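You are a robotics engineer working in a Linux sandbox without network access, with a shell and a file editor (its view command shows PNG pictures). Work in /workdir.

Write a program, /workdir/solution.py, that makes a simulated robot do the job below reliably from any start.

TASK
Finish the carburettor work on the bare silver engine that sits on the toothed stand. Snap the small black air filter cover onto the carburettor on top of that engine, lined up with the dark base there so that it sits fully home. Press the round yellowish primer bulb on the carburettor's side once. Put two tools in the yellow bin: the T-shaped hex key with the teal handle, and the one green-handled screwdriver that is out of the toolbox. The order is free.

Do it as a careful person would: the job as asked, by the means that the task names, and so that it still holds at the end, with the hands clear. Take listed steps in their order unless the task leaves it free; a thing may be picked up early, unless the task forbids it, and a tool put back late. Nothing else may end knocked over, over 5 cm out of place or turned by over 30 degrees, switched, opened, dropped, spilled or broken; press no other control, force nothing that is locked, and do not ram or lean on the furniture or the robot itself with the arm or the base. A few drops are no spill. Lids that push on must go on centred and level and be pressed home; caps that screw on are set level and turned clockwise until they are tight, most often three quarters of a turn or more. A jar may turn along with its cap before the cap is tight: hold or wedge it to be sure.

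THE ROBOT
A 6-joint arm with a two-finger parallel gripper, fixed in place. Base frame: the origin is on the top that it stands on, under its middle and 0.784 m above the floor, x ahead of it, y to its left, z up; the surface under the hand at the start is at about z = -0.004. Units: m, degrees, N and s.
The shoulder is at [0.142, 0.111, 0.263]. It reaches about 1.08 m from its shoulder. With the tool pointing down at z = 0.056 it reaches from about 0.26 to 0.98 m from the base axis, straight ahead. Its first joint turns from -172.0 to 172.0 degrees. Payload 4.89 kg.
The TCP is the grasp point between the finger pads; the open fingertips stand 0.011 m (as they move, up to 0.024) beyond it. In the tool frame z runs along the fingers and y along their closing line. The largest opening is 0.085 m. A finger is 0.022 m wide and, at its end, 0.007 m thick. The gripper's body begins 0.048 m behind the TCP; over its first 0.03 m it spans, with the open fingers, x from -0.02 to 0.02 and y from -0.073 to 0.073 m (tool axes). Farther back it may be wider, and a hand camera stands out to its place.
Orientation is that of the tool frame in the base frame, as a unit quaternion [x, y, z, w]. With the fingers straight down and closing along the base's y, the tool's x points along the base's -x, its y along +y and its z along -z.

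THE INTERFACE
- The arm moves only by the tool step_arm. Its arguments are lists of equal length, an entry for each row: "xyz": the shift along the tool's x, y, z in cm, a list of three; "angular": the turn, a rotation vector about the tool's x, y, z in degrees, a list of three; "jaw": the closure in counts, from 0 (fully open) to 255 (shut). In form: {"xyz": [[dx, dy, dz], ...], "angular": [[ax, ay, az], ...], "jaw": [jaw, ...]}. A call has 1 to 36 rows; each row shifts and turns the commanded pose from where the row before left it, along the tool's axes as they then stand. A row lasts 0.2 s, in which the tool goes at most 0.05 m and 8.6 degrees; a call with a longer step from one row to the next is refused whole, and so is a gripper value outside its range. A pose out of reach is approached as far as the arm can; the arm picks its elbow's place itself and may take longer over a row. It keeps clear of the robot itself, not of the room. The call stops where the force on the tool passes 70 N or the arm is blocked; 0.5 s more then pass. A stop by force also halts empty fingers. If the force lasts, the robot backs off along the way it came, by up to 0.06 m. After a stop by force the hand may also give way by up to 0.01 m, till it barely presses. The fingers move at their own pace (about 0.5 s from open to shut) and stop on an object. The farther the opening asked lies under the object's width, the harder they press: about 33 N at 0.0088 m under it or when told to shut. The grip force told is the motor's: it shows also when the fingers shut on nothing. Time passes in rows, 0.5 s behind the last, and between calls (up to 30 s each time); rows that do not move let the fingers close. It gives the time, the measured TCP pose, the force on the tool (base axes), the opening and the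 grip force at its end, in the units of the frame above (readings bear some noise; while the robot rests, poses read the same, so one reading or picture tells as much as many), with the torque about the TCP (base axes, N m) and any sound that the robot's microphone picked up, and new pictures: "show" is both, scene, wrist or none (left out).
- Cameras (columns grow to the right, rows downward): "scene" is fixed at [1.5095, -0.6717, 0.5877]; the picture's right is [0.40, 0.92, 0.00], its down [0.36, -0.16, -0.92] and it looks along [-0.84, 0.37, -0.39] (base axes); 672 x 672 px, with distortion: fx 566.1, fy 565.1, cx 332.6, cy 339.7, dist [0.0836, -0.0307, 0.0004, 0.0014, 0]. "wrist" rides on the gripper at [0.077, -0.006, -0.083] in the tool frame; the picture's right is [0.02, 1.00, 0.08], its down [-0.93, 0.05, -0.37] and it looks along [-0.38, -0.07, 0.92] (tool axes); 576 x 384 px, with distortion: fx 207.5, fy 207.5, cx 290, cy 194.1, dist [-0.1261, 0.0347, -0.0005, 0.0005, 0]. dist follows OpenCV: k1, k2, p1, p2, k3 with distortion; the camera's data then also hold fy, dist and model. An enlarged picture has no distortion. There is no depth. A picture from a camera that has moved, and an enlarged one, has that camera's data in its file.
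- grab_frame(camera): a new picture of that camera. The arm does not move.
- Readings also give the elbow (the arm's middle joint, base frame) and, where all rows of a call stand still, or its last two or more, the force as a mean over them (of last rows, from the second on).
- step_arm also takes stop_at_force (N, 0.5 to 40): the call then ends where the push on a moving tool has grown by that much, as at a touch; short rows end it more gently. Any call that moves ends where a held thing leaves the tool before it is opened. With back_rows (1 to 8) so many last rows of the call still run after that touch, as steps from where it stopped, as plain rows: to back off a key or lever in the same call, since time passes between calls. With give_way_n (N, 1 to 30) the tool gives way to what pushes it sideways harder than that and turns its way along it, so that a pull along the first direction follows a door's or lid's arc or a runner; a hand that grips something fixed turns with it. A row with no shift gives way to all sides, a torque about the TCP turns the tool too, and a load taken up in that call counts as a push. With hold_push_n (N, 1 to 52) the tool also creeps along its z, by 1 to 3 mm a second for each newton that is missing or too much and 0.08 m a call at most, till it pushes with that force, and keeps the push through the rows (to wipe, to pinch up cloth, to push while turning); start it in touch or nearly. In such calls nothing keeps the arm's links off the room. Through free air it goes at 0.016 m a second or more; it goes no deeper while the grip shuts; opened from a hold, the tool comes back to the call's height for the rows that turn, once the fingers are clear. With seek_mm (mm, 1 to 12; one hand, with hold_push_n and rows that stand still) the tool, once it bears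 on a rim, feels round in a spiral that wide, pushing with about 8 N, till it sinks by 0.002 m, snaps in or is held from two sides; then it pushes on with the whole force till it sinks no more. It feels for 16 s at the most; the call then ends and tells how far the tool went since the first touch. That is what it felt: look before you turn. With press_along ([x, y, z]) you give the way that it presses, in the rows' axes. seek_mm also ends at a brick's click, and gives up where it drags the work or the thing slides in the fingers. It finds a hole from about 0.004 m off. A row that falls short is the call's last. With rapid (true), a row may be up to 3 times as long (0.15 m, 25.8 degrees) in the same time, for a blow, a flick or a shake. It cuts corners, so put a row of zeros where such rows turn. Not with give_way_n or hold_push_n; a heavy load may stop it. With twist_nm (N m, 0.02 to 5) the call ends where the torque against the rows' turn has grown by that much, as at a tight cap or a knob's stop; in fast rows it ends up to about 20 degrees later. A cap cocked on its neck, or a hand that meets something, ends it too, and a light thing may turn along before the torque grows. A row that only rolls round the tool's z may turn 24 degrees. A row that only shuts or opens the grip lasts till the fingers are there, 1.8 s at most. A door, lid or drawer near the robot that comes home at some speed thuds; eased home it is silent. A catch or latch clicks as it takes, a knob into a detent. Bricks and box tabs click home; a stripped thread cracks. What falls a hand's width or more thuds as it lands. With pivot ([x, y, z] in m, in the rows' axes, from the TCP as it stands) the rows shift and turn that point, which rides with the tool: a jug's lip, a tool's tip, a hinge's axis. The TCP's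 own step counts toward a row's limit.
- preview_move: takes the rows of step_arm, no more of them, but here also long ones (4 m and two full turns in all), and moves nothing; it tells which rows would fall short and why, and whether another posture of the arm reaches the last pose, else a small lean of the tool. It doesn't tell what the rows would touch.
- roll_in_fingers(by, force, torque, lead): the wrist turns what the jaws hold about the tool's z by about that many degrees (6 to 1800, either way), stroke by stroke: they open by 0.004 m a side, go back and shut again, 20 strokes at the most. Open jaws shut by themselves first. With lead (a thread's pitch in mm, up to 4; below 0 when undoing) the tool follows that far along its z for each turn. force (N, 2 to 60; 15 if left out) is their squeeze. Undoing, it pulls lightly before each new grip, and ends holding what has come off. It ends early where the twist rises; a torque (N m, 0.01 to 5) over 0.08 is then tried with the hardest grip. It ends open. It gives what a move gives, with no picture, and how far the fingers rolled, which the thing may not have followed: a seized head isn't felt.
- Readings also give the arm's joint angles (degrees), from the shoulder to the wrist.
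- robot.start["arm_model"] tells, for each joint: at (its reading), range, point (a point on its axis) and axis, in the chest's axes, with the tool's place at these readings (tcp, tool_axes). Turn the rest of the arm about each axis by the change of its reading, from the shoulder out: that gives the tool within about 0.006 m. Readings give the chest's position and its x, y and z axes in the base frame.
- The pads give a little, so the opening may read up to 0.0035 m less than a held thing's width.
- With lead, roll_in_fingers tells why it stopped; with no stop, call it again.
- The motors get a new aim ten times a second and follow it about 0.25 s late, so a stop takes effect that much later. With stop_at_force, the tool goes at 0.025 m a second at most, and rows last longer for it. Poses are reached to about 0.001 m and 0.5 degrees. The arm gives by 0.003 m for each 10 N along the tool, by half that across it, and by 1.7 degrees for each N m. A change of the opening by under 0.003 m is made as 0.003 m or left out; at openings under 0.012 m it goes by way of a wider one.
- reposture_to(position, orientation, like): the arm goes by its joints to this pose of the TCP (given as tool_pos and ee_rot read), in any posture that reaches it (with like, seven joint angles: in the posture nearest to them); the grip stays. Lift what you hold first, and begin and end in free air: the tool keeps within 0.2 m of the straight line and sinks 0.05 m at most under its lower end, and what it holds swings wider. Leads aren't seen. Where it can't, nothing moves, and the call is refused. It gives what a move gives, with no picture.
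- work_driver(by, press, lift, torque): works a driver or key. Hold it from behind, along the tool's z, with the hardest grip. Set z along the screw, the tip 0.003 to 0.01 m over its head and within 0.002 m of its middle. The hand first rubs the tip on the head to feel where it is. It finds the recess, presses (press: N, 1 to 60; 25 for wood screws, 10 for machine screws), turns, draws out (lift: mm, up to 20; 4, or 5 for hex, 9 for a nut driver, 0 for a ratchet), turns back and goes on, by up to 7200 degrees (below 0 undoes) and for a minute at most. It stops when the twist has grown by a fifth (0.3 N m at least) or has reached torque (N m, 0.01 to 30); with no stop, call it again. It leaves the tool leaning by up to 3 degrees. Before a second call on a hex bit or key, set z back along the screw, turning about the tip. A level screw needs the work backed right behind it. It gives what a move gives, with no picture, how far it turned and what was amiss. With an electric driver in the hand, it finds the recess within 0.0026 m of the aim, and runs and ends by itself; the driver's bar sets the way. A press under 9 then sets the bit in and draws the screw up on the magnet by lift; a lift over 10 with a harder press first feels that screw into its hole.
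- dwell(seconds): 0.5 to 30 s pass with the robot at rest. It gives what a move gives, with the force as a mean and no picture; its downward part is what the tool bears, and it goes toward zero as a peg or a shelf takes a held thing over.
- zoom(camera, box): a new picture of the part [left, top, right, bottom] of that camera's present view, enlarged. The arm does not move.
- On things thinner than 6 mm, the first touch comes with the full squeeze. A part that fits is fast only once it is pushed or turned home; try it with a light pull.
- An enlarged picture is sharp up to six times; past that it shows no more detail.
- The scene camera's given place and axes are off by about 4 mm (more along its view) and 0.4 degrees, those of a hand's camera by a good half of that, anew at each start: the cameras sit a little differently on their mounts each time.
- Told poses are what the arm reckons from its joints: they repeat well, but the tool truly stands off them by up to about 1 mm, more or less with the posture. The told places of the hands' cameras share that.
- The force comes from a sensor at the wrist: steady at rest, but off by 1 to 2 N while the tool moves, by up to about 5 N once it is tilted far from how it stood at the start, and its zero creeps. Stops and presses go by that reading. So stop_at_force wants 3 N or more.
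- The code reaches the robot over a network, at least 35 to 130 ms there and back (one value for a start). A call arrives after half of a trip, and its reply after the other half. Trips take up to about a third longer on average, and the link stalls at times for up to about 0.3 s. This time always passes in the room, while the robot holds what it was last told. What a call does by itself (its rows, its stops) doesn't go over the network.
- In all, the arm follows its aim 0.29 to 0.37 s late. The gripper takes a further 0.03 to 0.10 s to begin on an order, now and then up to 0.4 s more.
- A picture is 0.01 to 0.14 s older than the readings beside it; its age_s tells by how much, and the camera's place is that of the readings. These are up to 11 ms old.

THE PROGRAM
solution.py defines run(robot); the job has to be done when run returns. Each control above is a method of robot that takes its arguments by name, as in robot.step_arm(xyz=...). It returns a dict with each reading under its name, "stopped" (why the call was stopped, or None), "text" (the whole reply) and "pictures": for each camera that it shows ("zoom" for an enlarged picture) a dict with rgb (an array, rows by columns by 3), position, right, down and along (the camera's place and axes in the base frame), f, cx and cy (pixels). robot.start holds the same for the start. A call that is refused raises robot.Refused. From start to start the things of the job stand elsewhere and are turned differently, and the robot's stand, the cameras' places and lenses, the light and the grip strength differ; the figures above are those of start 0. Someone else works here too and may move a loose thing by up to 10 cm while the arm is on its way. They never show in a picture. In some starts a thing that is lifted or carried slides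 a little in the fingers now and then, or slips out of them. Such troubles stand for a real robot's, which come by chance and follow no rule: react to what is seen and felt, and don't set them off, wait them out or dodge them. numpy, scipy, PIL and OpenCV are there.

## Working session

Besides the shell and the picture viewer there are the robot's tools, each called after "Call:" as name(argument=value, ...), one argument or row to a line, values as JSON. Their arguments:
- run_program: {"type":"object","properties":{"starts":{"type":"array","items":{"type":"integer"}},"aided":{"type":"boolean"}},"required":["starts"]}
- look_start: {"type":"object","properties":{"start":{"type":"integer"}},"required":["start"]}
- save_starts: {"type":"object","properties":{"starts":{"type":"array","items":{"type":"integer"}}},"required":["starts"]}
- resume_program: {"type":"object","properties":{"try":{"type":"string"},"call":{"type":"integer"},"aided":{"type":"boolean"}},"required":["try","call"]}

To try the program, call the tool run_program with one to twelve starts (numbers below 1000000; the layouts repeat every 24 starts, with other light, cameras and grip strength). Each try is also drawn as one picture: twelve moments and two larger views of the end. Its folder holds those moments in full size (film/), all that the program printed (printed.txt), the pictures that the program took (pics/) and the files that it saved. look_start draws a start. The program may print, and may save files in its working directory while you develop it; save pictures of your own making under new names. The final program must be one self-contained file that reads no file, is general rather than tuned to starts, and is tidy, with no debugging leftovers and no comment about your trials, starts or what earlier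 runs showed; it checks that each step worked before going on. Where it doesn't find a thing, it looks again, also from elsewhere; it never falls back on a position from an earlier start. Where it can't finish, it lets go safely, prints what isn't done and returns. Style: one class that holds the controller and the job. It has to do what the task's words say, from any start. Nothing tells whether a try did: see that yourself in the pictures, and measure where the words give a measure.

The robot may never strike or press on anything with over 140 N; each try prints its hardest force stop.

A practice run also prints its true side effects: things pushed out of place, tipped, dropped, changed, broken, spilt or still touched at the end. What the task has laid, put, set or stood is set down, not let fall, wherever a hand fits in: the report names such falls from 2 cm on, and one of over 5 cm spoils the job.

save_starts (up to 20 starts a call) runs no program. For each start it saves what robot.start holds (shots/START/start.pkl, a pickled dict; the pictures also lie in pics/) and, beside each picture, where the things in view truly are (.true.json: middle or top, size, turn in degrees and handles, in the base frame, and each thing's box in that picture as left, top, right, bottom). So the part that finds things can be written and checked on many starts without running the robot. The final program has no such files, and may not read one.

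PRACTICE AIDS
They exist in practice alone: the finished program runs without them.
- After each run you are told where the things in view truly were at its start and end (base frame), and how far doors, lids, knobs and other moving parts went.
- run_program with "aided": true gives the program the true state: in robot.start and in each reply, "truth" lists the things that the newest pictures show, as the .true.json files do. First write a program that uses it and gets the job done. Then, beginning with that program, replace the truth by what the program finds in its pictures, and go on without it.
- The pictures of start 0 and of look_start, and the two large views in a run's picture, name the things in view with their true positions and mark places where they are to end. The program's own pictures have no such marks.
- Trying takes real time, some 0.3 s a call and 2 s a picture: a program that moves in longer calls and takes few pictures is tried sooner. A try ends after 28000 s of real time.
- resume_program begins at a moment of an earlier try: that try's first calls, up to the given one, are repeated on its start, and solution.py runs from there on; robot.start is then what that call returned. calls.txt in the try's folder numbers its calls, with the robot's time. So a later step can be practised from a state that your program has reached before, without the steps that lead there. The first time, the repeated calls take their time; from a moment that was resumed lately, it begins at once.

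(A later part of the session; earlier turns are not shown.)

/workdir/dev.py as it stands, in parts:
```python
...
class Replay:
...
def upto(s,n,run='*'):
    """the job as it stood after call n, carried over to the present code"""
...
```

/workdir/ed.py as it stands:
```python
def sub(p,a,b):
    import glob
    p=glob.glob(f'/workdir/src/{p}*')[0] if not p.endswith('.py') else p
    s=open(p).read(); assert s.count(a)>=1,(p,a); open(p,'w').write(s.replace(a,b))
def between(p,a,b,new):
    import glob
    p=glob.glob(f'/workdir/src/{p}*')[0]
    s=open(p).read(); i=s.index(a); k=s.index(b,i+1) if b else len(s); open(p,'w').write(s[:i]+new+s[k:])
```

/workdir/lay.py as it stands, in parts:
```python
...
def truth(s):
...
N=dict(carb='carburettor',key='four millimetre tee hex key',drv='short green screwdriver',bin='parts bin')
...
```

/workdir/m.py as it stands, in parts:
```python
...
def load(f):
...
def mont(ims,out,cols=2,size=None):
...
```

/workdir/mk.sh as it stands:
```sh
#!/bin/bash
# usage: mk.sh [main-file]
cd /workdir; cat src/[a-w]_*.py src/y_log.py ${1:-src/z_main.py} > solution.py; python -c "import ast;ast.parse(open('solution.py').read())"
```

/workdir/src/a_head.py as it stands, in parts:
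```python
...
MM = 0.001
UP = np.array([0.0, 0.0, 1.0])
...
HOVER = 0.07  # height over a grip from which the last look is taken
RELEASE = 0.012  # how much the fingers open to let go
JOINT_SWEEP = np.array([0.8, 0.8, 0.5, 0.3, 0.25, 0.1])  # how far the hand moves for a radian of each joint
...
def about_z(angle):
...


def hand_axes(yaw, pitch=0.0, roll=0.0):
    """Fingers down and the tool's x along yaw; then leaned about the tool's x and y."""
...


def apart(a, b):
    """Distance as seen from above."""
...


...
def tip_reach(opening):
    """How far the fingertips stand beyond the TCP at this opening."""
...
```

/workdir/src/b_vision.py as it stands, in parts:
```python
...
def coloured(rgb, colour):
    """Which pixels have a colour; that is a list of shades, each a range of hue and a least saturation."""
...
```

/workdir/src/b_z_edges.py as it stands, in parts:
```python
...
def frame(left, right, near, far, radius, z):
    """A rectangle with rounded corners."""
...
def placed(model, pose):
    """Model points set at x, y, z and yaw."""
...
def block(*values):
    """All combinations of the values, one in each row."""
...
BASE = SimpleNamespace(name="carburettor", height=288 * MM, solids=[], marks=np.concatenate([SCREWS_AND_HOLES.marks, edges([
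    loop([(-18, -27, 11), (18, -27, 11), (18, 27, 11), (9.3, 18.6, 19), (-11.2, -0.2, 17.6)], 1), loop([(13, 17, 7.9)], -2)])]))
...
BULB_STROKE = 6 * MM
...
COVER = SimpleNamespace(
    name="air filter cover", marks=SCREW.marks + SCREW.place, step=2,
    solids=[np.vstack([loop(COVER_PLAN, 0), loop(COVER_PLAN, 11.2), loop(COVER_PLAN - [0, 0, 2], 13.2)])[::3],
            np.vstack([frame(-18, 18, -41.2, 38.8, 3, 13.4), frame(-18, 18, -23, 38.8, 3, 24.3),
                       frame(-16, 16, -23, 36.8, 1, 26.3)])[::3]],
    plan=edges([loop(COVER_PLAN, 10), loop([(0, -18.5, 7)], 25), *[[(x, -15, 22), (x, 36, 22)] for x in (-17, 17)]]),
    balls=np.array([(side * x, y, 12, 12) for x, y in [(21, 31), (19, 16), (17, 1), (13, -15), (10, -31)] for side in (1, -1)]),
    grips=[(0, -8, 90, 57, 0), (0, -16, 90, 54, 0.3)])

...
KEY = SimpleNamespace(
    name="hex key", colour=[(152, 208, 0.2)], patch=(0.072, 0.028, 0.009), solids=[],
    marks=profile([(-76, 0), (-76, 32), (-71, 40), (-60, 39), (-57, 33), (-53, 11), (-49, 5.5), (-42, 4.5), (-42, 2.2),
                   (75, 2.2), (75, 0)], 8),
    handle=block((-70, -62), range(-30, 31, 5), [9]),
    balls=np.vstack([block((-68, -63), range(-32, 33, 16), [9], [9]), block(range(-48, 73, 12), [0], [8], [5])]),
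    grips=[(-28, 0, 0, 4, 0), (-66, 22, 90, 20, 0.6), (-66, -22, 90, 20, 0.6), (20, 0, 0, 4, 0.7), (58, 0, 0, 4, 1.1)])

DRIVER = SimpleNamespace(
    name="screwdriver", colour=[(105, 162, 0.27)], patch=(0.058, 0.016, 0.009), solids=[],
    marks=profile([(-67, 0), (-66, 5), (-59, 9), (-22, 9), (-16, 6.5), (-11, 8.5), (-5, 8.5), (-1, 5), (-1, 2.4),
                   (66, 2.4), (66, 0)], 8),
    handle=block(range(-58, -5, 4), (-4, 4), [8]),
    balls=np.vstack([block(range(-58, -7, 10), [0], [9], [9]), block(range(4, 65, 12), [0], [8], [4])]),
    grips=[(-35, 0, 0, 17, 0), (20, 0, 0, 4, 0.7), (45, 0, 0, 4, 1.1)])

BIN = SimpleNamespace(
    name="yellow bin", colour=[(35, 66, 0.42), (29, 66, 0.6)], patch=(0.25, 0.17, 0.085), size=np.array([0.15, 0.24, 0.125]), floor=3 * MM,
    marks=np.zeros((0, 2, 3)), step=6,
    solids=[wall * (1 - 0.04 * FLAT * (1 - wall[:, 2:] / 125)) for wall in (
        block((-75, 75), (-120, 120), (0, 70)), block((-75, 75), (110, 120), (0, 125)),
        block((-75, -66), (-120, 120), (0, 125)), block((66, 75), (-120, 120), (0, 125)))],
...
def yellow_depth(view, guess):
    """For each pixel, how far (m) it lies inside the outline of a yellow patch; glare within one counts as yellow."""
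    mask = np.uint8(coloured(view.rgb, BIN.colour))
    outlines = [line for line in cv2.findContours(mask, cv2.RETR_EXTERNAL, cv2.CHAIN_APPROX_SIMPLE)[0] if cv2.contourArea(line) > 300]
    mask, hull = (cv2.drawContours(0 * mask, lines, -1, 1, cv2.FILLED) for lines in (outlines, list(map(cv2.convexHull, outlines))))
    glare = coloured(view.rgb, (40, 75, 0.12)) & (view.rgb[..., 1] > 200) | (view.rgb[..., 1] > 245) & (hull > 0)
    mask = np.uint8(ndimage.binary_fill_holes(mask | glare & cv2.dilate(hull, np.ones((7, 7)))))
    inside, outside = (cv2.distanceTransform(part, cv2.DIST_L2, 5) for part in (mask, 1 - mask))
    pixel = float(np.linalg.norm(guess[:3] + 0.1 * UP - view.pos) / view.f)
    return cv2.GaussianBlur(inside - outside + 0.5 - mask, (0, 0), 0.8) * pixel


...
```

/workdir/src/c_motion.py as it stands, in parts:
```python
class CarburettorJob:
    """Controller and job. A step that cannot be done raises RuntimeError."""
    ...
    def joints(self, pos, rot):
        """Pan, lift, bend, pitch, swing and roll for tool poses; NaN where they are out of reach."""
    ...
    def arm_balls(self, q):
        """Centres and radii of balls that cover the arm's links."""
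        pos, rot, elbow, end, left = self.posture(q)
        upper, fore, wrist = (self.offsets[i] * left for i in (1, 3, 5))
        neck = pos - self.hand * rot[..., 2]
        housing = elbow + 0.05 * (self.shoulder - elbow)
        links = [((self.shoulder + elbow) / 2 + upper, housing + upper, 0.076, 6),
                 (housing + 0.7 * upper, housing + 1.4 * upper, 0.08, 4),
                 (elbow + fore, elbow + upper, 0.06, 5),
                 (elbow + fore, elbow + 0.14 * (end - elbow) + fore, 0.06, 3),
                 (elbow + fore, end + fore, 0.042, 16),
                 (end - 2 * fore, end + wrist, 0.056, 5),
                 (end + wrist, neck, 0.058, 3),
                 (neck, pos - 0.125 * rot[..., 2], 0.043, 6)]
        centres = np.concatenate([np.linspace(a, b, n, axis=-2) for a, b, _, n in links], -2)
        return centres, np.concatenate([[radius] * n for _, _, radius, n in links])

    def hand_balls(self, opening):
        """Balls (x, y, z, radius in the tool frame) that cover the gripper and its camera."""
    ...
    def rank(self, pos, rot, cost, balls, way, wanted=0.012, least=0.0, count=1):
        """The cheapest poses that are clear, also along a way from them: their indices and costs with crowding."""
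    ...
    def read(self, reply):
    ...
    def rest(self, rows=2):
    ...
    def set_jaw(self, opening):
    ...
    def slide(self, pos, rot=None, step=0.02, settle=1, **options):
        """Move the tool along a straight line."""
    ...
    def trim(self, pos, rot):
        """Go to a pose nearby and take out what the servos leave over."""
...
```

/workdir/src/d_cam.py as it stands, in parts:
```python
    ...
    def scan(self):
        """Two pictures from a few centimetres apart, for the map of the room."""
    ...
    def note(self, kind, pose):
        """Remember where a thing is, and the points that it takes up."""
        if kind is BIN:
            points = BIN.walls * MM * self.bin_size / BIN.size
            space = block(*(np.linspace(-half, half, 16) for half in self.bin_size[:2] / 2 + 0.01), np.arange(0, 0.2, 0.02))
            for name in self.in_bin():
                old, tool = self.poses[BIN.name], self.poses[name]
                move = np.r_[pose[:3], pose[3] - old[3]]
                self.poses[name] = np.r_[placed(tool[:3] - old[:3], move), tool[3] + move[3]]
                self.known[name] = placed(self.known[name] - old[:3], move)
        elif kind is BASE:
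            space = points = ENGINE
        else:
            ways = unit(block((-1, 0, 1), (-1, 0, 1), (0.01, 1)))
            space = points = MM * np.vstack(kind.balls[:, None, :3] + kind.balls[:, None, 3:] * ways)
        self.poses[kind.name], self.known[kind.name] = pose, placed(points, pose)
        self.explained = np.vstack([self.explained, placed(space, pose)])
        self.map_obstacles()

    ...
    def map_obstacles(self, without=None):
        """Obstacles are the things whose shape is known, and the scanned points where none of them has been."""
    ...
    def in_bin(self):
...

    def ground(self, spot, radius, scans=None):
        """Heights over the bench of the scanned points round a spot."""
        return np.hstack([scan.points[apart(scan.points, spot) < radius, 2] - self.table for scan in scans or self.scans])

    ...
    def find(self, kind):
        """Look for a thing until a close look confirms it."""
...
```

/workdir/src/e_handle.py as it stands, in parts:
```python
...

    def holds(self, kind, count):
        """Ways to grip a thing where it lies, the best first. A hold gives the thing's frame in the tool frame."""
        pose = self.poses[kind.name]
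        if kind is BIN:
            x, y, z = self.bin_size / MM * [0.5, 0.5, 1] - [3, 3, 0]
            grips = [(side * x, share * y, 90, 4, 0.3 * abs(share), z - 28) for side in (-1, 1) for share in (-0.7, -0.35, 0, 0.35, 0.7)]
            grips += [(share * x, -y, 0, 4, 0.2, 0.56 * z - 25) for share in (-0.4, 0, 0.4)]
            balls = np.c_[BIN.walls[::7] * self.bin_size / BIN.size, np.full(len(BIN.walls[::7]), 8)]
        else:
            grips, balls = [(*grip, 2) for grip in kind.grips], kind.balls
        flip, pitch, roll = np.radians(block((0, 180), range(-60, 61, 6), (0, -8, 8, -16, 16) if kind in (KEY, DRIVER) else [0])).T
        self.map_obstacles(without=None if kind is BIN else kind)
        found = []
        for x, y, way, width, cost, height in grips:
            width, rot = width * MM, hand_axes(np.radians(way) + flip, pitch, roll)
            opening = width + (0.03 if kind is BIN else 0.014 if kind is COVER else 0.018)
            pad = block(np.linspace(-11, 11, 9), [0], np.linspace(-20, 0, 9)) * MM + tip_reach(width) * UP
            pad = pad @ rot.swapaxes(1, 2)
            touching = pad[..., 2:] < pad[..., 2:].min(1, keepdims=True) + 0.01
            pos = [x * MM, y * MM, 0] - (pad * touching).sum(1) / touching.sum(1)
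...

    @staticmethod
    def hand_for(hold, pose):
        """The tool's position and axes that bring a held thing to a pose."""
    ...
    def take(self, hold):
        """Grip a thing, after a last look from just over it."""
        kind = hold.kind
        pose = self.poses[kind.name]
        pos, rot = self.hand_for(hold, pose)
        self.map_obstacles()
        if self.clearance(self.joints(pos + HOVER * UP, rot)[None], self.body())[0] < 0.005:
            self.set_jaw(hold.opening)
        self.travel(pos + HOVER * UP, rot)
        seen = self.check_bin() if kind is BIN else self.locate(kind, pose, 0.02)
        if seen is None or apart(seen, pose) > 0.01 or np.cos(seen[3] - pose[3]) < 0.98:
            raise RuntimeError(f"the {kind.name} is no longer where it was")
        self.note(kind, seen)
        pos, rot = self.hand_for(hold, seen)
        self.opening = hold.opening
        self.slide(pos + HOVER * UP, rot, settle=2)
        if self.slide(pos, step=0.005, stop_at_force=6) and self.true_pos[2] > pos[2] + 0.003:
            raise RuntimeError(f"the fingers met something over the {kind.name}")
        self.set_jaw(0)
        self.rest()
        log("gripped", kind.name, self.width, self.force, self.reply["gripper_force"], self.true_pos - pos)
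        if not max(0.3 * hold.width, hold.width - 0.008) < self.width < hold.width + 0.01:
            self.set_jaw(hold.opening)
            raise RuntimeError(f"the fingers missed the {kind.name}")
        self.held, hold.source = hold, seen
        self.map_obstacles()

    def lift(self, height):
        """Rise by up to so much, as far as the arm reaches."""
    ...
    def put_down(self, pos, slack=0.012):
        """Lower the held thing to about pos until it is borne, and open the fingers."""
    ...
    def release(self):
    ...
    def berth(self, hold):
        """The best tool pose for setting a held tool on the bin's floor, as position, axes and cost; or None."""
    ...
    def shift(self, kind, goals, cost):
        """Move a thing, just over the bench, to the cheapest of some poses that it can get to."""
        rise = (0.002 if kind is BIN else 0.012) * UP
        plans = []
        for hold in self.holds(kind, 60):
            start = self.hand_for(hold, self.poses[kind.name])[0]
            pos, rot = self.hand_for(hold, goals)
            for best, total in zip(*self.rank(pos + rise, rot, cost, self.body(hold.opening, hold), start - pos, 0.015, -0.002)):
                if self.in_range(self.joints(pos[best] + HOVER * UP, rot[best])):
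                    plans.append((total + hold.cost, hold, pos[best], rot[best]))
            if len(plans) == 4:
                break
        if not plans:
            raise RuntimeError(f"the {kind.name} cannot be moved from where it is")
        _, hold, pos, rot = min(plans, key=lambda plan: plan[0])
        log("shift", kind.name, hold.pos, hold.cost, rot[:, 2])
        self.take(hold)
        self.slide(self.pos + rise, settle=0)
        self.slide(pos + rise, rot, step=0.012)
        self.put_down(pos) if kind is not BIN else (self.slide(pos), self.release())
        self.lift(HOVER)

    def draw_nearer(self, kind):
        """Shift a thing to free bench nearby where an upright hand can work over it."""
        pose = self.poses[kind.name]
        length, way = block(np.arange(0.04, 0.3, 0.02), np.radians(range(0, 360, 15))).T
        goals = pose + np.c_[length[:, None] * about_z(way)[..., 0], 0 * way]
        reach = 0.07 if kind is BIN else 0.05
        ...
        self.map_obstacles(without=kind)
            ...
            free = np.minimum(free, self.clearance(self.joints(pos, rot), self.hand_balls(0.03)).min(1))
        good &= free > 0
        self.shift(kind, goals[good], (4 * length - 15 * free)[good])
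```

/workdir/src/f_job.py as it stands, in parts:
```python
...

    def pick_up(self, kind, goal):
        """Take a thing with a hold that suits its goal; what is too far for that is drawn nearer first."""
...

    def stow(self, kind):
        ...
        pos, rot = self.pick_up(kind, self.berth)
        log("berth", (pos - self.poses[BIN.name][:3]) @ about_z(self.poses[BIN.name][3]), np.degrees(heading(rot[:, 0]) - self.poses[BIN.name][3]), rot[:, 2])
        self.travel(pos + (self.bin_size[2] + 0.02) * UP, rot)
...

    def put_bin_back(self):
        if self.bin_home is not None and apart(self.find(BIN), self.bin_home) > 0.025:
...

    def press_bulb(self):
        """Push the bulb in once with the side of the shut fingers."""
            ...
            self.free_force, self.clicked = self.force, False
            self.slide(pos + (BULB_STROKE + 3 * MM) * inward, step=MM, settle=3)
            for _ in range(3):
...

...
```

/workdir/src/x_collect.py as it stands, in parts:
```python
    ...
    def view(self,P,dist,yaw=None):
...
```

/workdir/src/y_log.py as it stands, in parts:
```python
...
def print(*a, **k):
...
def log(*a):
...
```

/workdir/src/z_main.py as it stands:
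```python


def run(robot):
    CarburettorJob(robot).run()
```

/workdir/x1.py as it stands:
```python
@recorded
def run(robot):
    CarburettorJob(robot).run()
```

```bash
cd /workdir && python - <<'E'
from ed import *
sub('b_z','coloured(view.rgb, (40, 75, 0.12))','coloured(view.rgb, [(40, 75, 0.12)])')
sub('c_','(housing + 0.7 * upper, housing + 1.4 * upper, 0.08, 4)','(housing + 0.7 * upper, housing + 1.33 * upper, 0.08, 4)')
E
python t.py
cat > pl.py <<'E'
from dev import *
import sys,re
from lay import truth,N
def state(s):
    f=sorted(glob.glob(f'runs/0[12][8901]_start{s}/log.txt'))[-1]; run=f[5:8]
    c=f'st_{run}_{s}.pkl'
    if not os.path.exists('v/'+c):
        n=int(re.findall(r'\[(\d+)\] plan',open(f).read())[0]); j=upto(s,n,run); d=dict(j.__dict__); d['robot']=None; pickle.dump(d,open('v/'+c,'wb'))
    j=CarburettorJob.__new__(CarburettorJob); j.__dict__.update(pickle.load(open('v/'+c,'rb')))
    j.explained=np.zeros((0,3))
    for k in (BASE,BIN,KEY): j.note(k,j.poses[k.name])
    t=truth(s)[N['drv']]; j.note(DRIVER,np.r_[t['centre'][:2],j.table,np.radians(t['yaw'])])
    return j
def plan(j,kind):
    holds,best=j.holds(kind,150),(np.inf,None,None)
    for hold in holds:
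        if hold.cost<best[0]-0.1 and (end:=j.berth(hold)): best=min(best,(hold.cost+end[2],hold,end),key=lambda p:p[0])
    h=best[1]
    return f"{kind.name} n{len(holds)} c0 {holds[0].cost if holds else 9:.2f} best {best[0]:.2f} "+(f"hold {h.cost:.2f} {h.pos*1000//1} z{h.rot[2].round(2)}" if h else "")
if __name__=='__main__':
  for s in map(int,sys.argv[1:]):
    j=state(s); t=time.time()
    print(s,plan(j,KEY),'|',plan(j,DRIVER),round(time.time()-t),flush=True)
E
(python pl.py 0 2 6 7 &  python pl.py 11 21 22 4; wait)
```

```text
[ -5.  -9.  -8.  -8.  -8.  -9.  -8.  -3.  -6.  -9. -13. -14. -23. -38. -11. -15. -10. -10. -10.  -8.  -3.]
[ -8.  -9.  -7.  -7.  -9. -14.  -9.  -7.  -6.  -7.  -7.  -7.  -8. -13. -14.  -6.  -7.  -9.  -9.  -4.  -1.]
018 0 [ 1. -1.] -0.9 [1. 2. 3.] 0.78 | 018 1 [-1.  2.] 0.9 [ 2.  2. -6.] 0.7 | 018 2 [ 1. -3.] -0.1 [-3. -1.  3.] 0.57 | 018 3 [2. 0.] 0.4 [ 4.  1. -3.] 0.69 | 018 4 [-1.  1.] -0.2 [-0.  0.  2.] 0.9 | 018 5 [ 1. -1.] 0.1 [ 2.  5. -8.] 0.83 | 019 0 [ 1. -0.] -1.0 [2. 3. 2.] 0.77 | 019 2 [ 0. -3.] -0.1 [-2. -1.  4.] 0.57 | 019 4 [-1. -0.] -0.3 [ 1.  1. -1.] 0.9 | 019 6 [ 1. -0.] 0.2 [-7. -7.  8.] 0.64 | 019 7 [-0.  1.] 0.5 [-4.  0. -1.] 0.63 | 019 8 [-2.  1.] -0.8 [ 4.  5. -6.] 0.75 | 020 11 [-1. -2.] 0.5 [-4. -5.  5.] 0.84 | 020 12 [-1. -0.] -0.2 [ 2.  7. -4.] 0.8 | 020 13 [ 1. -1.] -0.3 [-2.  0. -4.] 0.76 | 020 14 [-0. -2.] -0.1 [-5. -4.  4.] 0.71 | 020 15 [-1. -3.] -0.1 [ 3.  2. -4.] 0.83 | 020 16 [2. 0.] -0.3 [-3. -3.  8.] 0.68 | 020 9 [0. 0.] -0.5 [-2. -2.  2.] 0.86 | 021 17 [ 0. -1.] 0.1 [ 0.  1. -1.] 0.84 | 021 19 [-1. -0.] -0.3 [ 3.  3. -0.] 0.72 | 021 20 [-3. -1.] 0.0 [ 1.  0. -1.] 0.8 | 021 21 [-4.  0.] 0.4 [-5. -5. 10.] 0.72 | 021 22 [-4.  3.] -0.1 [-9. -3.  4.] 0.84 | 11 hex key n150 c0 0.49 best 3.52 hold 1.54 [-21.  -3.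  28.] z[ 0.   -0.28 -0.96] | screwdriver n150 c0 0.00 best 4.40 hold 2.67 [-21.  -3.  28.] z[ 0.   -0.28 -0.96] 9
0 hex key n150 c0 0.00 best 0.86 hold 0.50 [19. -1. 39.] z[ 0.41 -0.   -0.91] | screwdriver n150 c0 0.42 best 0.71 hold 0.42 [-35.   1.  28.] z[-0.   -0.14 -0.99] 7
21 hex key n150 c0 0.01 best inf  | screwdriver n150 c0 0.44 best inf  3
2 hex key n150 c0 0.00 best inf  | screwdriver n40 c0 1.08 best inf  2
22 hex key n150 c0 0.00 best inf  | screwdriver n87 c0 0.00 best inf  1
4 hex key n150 c0 0.00 best 0.37 hold 0.13 [26. -1. 29.] z[ 0.1  -0.   -0.99] | screwdriver n150 c0 0.00 best 0.47 hold 0.25 [-37.   0.  20.] z[-0.21  0.   -0.98] 3
6 hex key n150 c0 0.00 best 0.64 hold 0.25 [24. -1. 33.] z[ 0.21 -0.   -0.98] | screwdriver n150 c0 0.00 best 0.31 hold 0.00 [-35.   0.  25.] z[ 0.  0. -1.] 8
7 hex key n150 c0 0.00 best 0.23 hold 0.13 [26. -1. 29.] z[ 0.1  -0.   -0.99] | screwdriver n150 c0 0.00 best 0.18 hold 0.00 [35. -1. 25.] z[ 0. -0. -1.] 4
```

```bash
cd /workdir && cat > t.py <<'E'
from pl import *
class Stop(Exception): pass
for s in (2,11,21,22):
    j=state(s); H=j.holds(BIN,60); print(s,j.poses[BIN.name],len(H))
    for h in H[:4]: print('   ',round(h.cost,2),(-h.pos@h.rot*1000).round(),h.rot[2].round(2))
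    def take(h): raise Stop()
    j.take=take; t=time.time()
    try: j.draw_nearer(BIN)
    except Stop: pass
    except RuntimeError as e: print(e)
    print(time.time()-t)
E
python - <<'E'
from ed import *
sub('e_','log("shift", kind.name, hold.pos, hold.cost, rot[:, 2])','log("shift", kind.name, -hold.pos @ hold.rot, hold.cost, rot[:, 2], "by", pos - self.hand_for(hold, self.poses[kind.name])[0], _)')
E
python t.py; python - <<'E'
from dev import *
B=pickle.load(open('bins.pkl','rb'))
ims=[]
for s,n in ((2,68),(11,75)):
    R=Replay(s,'0[12][90]')
    print([i+1 for i,c in enumerate(R.calls[60:90],60) if c[0]=='grab_frame'])
    ims.append(R.calls[n-1][2]['pictures']['wrist']['rgb'][...,::-1])
R=Replay(20,'021'); ims+=[R.calls[n-1][2]['pictures']['wrist']['rgb'][...,::-1] for n in (78,109)]
mont(ims,'v/a.png',2)
E
```

```text
2 [ 0.8806 -0.5391 -0.0001  0.5423] 60
    0.21 [-68.  75. 123.] [ 0. -0. -1.]
    0.21 [-68.  75. 123.] [-0.  0. -1.]
    0.23 [-68.  39. 124.] [ 0.   -0.1  -0.99]
    0.23 [-68.  39. 124.] [-0.   -0.1  -0.99]
[0] shift yellow bin [-0.068   0.0751  0.1232] 0.2113 [ 0.  0. -1.] by [-0.1559  0.09    0.    ] 0.4813
0.2577073574066162
11 [ 0.8875 -0.5098 -0.0078  5.8905] 60
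    0.0 [-73.   0. 116.] [ 0. -0. -1.]
    0.0 [-73.  -0. 116.] [-0.  0. -1.]
    0.1 [-73.  41. 116.] [ 0. -0. -1.]
    0.1 [-73.  41. 116.] [-0.  0. -1.]
[0] shift yellow bin [-0.0726  0.      0.1157] 0.0 [ 0. -0. -1.] by [-0.1212  0.07    0.    ] 0.11
0.25425195693969727
21 [ 0.7467 -0.7158  0.     -0.9363] 3
    0.77 [  -5. -115.   77.] [ 0.41  0.   -0.91]
    1.48 [  -6. -115.   77.] [ 0.5   0.   -0.87]
    1.7 [ -32. -115.   77.] [ 0.21  0.   -0.98]
[0] shift yellow bin [-0.0053 -0.1147  0.0772] 0.7711 [ 0.2411 -0.3276 -0.9135] by [-0.1131  0.1131  0.    ] 1.0527
0.2773268222808838
22 [ 0.8459 -0.692  -0.0021  5.2913] 0
the yellow bin cannot be moved from where it is
0.05368351936340332
[61, 64, 66, 68, 81, 83, 85, 87]
[62, 64, 66, 68, 71, 73, 75, 88, 90]
```

View /workdir/v/a.png

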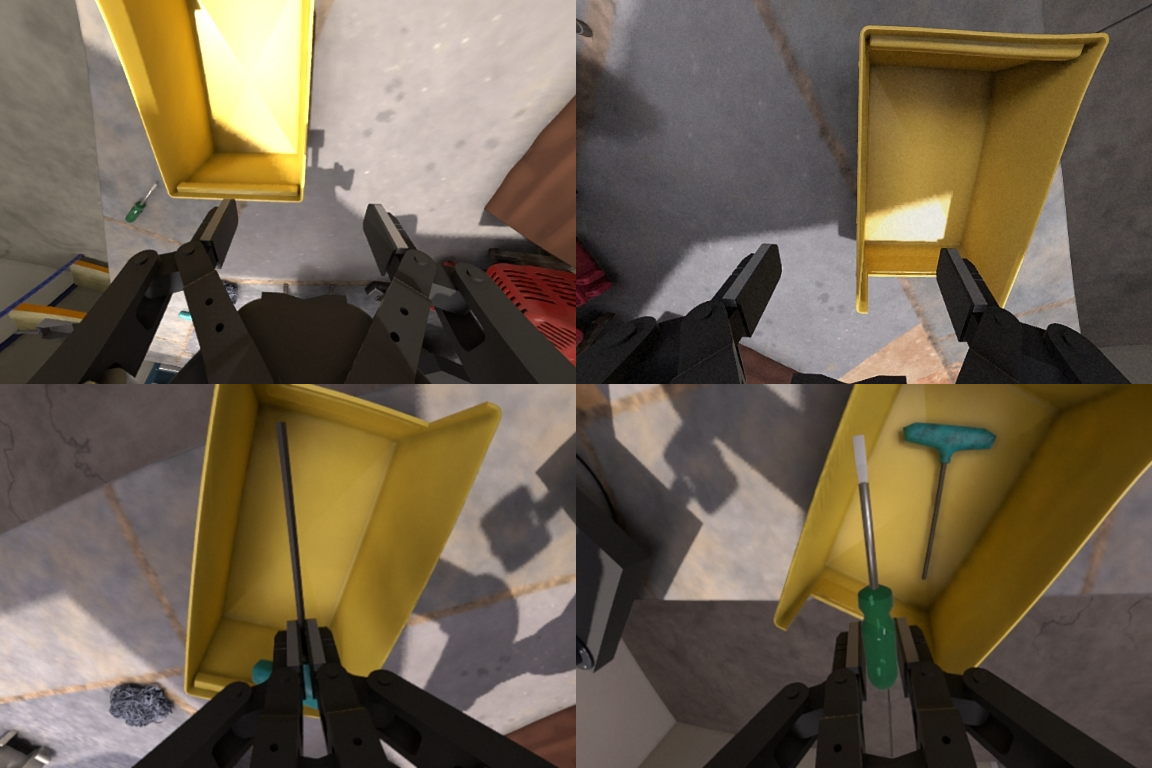

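```bash
cd /workdir && python - <<'E'
from ed import *
sub('e_','''        flip, pitch, roll = np.radians(block((0, 180), range(-60, 61, 6), (0, -8, 8, -16, 16) if kind in (KEY, DRIVER) else [0])).T
''','''        flip, pitch, roll = np.radians(block((0, 180), range(-60, 61, 6), range(-kind.cant, kind.cant + 1, 8))).T
''')
sub('b_z','grips=[(0, -8, 90, 57, 0), (0, -16, 90, 54, 0.3)])','grips=[(0, -8, 90, 57, 0), (0, -16, 90, 54, 0.3)], cant=0)')
sub('b_z','(58, 0, 0, 4, 1.1)])','(58, 0, 0, 4, 1.1)], cant=16)')
sub('b_z','(45, 0, 0, 4, 1.1)])','(45, 0, 0, 4, 1.1)], cant=16)')
sub('b_z','marks=np.zeros((0, 2, 3)), step=6,','marks=np.zeros((0, 2, 3)), step=6, cant=32,')
E
python t.py
```

```text
2 [ 0.8806 -0.5391 -0.0001  0.5423] 60
    0.21 [-68.  75. 123.] [ 0. -0. -1.]
    0.21 [-68.  75. 123.] [-0.  0. -1.]
    0.23 [-68.  39. 124.] [ 0.   -0.1  -0.99]
    0.23 [-68.  39. 124.] [-0.   -0.1  -0.99]
[0] shift yellow bin [-0.068   0.0751  0.1232] 0.2113 [ 0.  0. -1.] by [-0.1559  0.09    0.    ] 0.4813
0.5314328670501709
11 [ 0.8875 -0.5098 -0.0078  5.8905] 60
    0.0 [-73.   0. 116.] [ 0. -0. -1.]
    0.0 [-73.  -0. 116.] [-0.  0. -1.]
    0.1 [-73.  41. 116.] [ 0. -0. -1.]
    0.1 [-73.  41. 116.] [-0.  0. -1.]
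[0] shift yellow bin [-0.0726  0.      0.1157] 0.0 [ 0. -0. -1.] by [-0.1212  0.07    0.    ] 0.11
0.4912142753601074
21 [ 0.7467 -0.7158  0.     -0.9363] 60
    0.42 [-74.   0. 134.] [ 0.14 -0.   -0.99]
    0.42 [-74.   0. 134.] [ 0.14 -0.   -0.99]
    0.52 [-74. -40. 134.] [ 0.14 -0.   -0.99]
    0.52 [-74. -40. 134.] [ 0.14 -0.   -0.99]
[0] shift yellow bin [-0.0739  0.      0.1341] 0.4189 [ 0.0825 -0.1121 -0.9903] by [-0.1131  0.1131  0.    ] 0.6089
0.6076123714447021
22 [ 0.8459 -0.692  -0.0021  5.2913] 60
    1.05 [-69. -85. 140.] [ 0.28 -0.   -0.96]
    1.05 [-69. -85. 140.] [ 0.28 -0.   -0.96]
    1.07 [-70. -44. 141.] [ 0.27  0.1  -0.96]
    1.07 [-70. -44. 141.] [ 0.27  0.1  -0.96]
[0] shift yellow bin [-0.0693 -0.0851  0.1402] 1.0483 [ 0.1508 -0.2307 -0.9613] by [-0.1697  0.1697  0.    ] 1.5583
0.30393052101135254
```

```bash
cd /workdir && cat > t2.py <<'E'
from ed import *
between('e_','    def holds','    @staticmethod','''    def holds(self, kind, pose, count):
        """Ways to grip a thing that lies at a pose, the best first. A hold gives the thing's frame in the tool frame."""
        if kind is BIN:
            x, y, z = self.bin_size / MM * [0.5, 0.5, 1] - [3, 3, 0]
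            grips = [(side * x, share * y, 90, 4, 0.6 * abs(share), z - 26) for side, share in block((-1, 1), np.linspace(-0.7, 0.7, 5))]
            grips += [(share * x, -y, 0, 4, 0.3, 0.56 * z - 25) for share in (-0.4, 0, 0.4)]
            balls = np.c_[BIN.walls[::7] * self.bin_size / BIN.size, np.full(len(BIN.walls[::7]), 8)]
        else:
            grips, balls = [(*grip, 2) for grip in kind.grips], kind.balls
        flip, pitch, roll = np.radians(block((0, 180), range(-60, 61, 6), range(-kind.cant, kind.cant + 1, 8))).T
        slant = abs(np.sin(roll))
        self.map_obstacles(without=None if kind is BIN else kind)
        found = []
        for x, y, way, width, cost, height in grips:
            width, rot = width * MM, hand_axes(np.radians(way) + flip, pitch, roll)
            opening = width + (0.03 if kind is BIN else 0.014 if kind is COVER else 0.018)
            pad = block(np.linspace(-11, 11, 9), [0], np.linspace(-20, 0, 9)) * MM + tip_reach(width) * UP
            pad = pad @ rot.swapaxes(1, 2)
            touching = pad[..., 2:] < pad[..., 2:].min(1, keepdims=True) + 0.01
            pos = [x * MM, y * MM, 0] - (pad * touching).sum(1) / touching.sum(1)
            pos[:, 2] = height * MM - pad[..., 2].min(1) + slant * (width + SNUG) / 2
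            rise = np.outer(slant * (opening - width - SNUG) / 2, UP)
            body = self.hand_balls(opening)
            bulky = body[body[:, 3] > 0.0075]
            aloft = np.flatnonzero(((pos + rise)[:, 2:] + rot[:, 2] @ bulky[:, :3].T - bulky[:, 3]).min(1) > 0.005)
            best, totals = self.rank(placed(pos + rise, pose)[aloft], about_z(pose[3]) @ rot[aloft],
                                     (cost + 1.2 * abs(pitch) + 3 * abs(roll))[aloft], body, HOVER * UP, least=-0.002, count=count)
            for i, total in zip(aloft[best], totals):
                fork = 0.003 + 0.023 * slant[i] if kind is BIN and slant[i] else 0  # shut fingers would tip the bin
                found.append(SimpleNamespace(kind=kind, pos=-pos[i] @ rot[i], rot=rot[i].T, balls=balls * MM, width=width,
                                             opening=opening, closing=fork, rise=rise[i], cost=total))
        self.map_obstacles(without=kind)
        return sorted(found, key=lambda hold: hold.cost)[:count]

''')
sub('a_','RELEASE = 0.012','SNUG = 0.005  # how much the fingers stay open for the last of the way down to a thing\nRELEASE = 0.012')
between('e_','        if self.slide(pos, step=0.005, stop_at_force=6)','        log("gripped"','''        if self.slide(pos + hold.rise, step=0.005, stop_at_force=6) and self.true_pos[2] > pos[2] + 0.005:
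            self.barred.append(self.joints(pos, rot))
            raise RuntimeError(f"the fingers met something over the {kind.name}")
        self.set_jaw(hold.width + SNUG + hold.closing)
        self.trim(pos, rot)
        self.set_jaw(hold.closing)
        self.rest()
''')
sub('e_','< self.width < hold.width + 0.01:','< self.width < hold.width + hold.closing + 0.01:')
sub('e_','for hold in self.holds(kind, 60):','for hold in self.holds(kind, self.poses[kind.name], 60):')
sub('e_','''        self.put_down(pos) if kind is not BIN else (self.slide(pos), self.release())
''','''        if kind is BIN:
            self.slide(self.pos - rise)
            self.release()
        else:
            self.put_down(pos)
''')
sub('e_','''        good &= free > 0
        self.shift(kind, goals[good], (4 * length - 15 * free)[good])''','''        good &= free > 0
        cost = 4 * length - 15 * free
        for name in set(self.known) - {kind.name, *self.in_bin()}:
            others = cKDTree(self.known[name][:, :2])
            gaps = others.query((goals - pose)[:, None, :2] + self.known[kind.name][::9, :2])[0].min(1)
            cost += 8 * np.maximum(0.09 - gaps, 0)
        self.shift(kind, goals[good], cost[good])''')
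between('f_','    def pick_up','        log("berth"','''    def best_hold(self, kind, pose, goal, limit=np.inf):
        """The hold that is cheapest for a thing at a pose and for its goal together; None if all cost over the limit."""
        best = None
        for hold in self.holds(kind, pose, 150):
            if hold.cost < limit - 0.1 and (end := goal(hold)) and hold.cost + end[2] < limit:
                best, limit = hold, hold.cost + end[2]
        log("plan", kind.name, limit, best and (best.cost, -best.pos @ best.rot, best.rot[2]))
        self.map_obstacles()
        return best

    def pick_up(self, kind, goal):
        """Take a thing with a hold that suits its goal; what lies too awkwardly for that is drawn nearer first."""
        for _ in range(2):
            if not self.held:
                hold = self.best_hold(kind, self.find(kind), goal)
                if hold:
                    self.take(hold)
                    self.lift(HOVER)
                else:
                    self.draw_nearer(kind)
        end = self.held and goal(self.held)
        if not end:
            raise RuntimeError(f"no way to bring the {kind.name} to its place")
        return end[:2]

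    def fetch_bin(self, kind):
        """Draw the bin nearer if the hand cannot get down into it with a tool, however handy that lies."""
        if BIN.name not in self.known:
            self.find(BIN)
        handy = np.r_[self.shoulder + [0.5, 0, 0.15], np.pi / 2]
        if not self.held and not self.best_hold(kind, handy, self.berth, 1.5):
            for other in (KEY, DRIVER, COVER):
                if other.name not in self.known:
                    self.find(other)
            pose = self.find(BIN)
            if self.bin_home is None:
                self.bin_home = pose
            self.draw_nearer(BIN)
            self.find(BIN)

    def stow(self, kind):
        """Set a tool down in the bin."""
        self.fetch_bin(kind)
        pos, rot = self.pick_up(kind, self.berth)
''')
between('f_','    def put_bin_back','    def press_bulb','''    def bin_astray(self):
        pose = self.find(BIN)
        log("astray", pose - self.bin_home)
        return apart(pose, self.bin_home) > 0.03 or np.cos(pose[3] - self.bin_home[3]) < 0.95

    def put_bin_back(self):
        if self.bin_home is not None and self.bin_astray():
            goals = self.bin_home + block((-0.012, 0, 0.012), (-0.012, 0, 0.012), [0], [0])
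            self.shift(BIN, goals, 20 * apart(goals, self.bin_home))
            if self.bin_astray():
                raise RuntimeError("the bin is not back in its place")

''')
sub('f_','(BULB_STROKE + 3 * MM)','(BULB_STROKE + 3.5 * MM)')
sub('d_','''        return np.hstack([scan.points[apart(scan.points, spot) < radius, 2] - self.table for scan in scans or self.scans])''',
'''        return np.hstack([[], *(scan.points[apart(scan.points, spot) < radius, 2] - self.table for scan in self.scans)])''')
sub('d_','def ground(self, spot, radius, scans=None):','def ground(self, spot, radius):')
E
python t2.py; ./mk.sh x1.py
```

```text
(no output)
```

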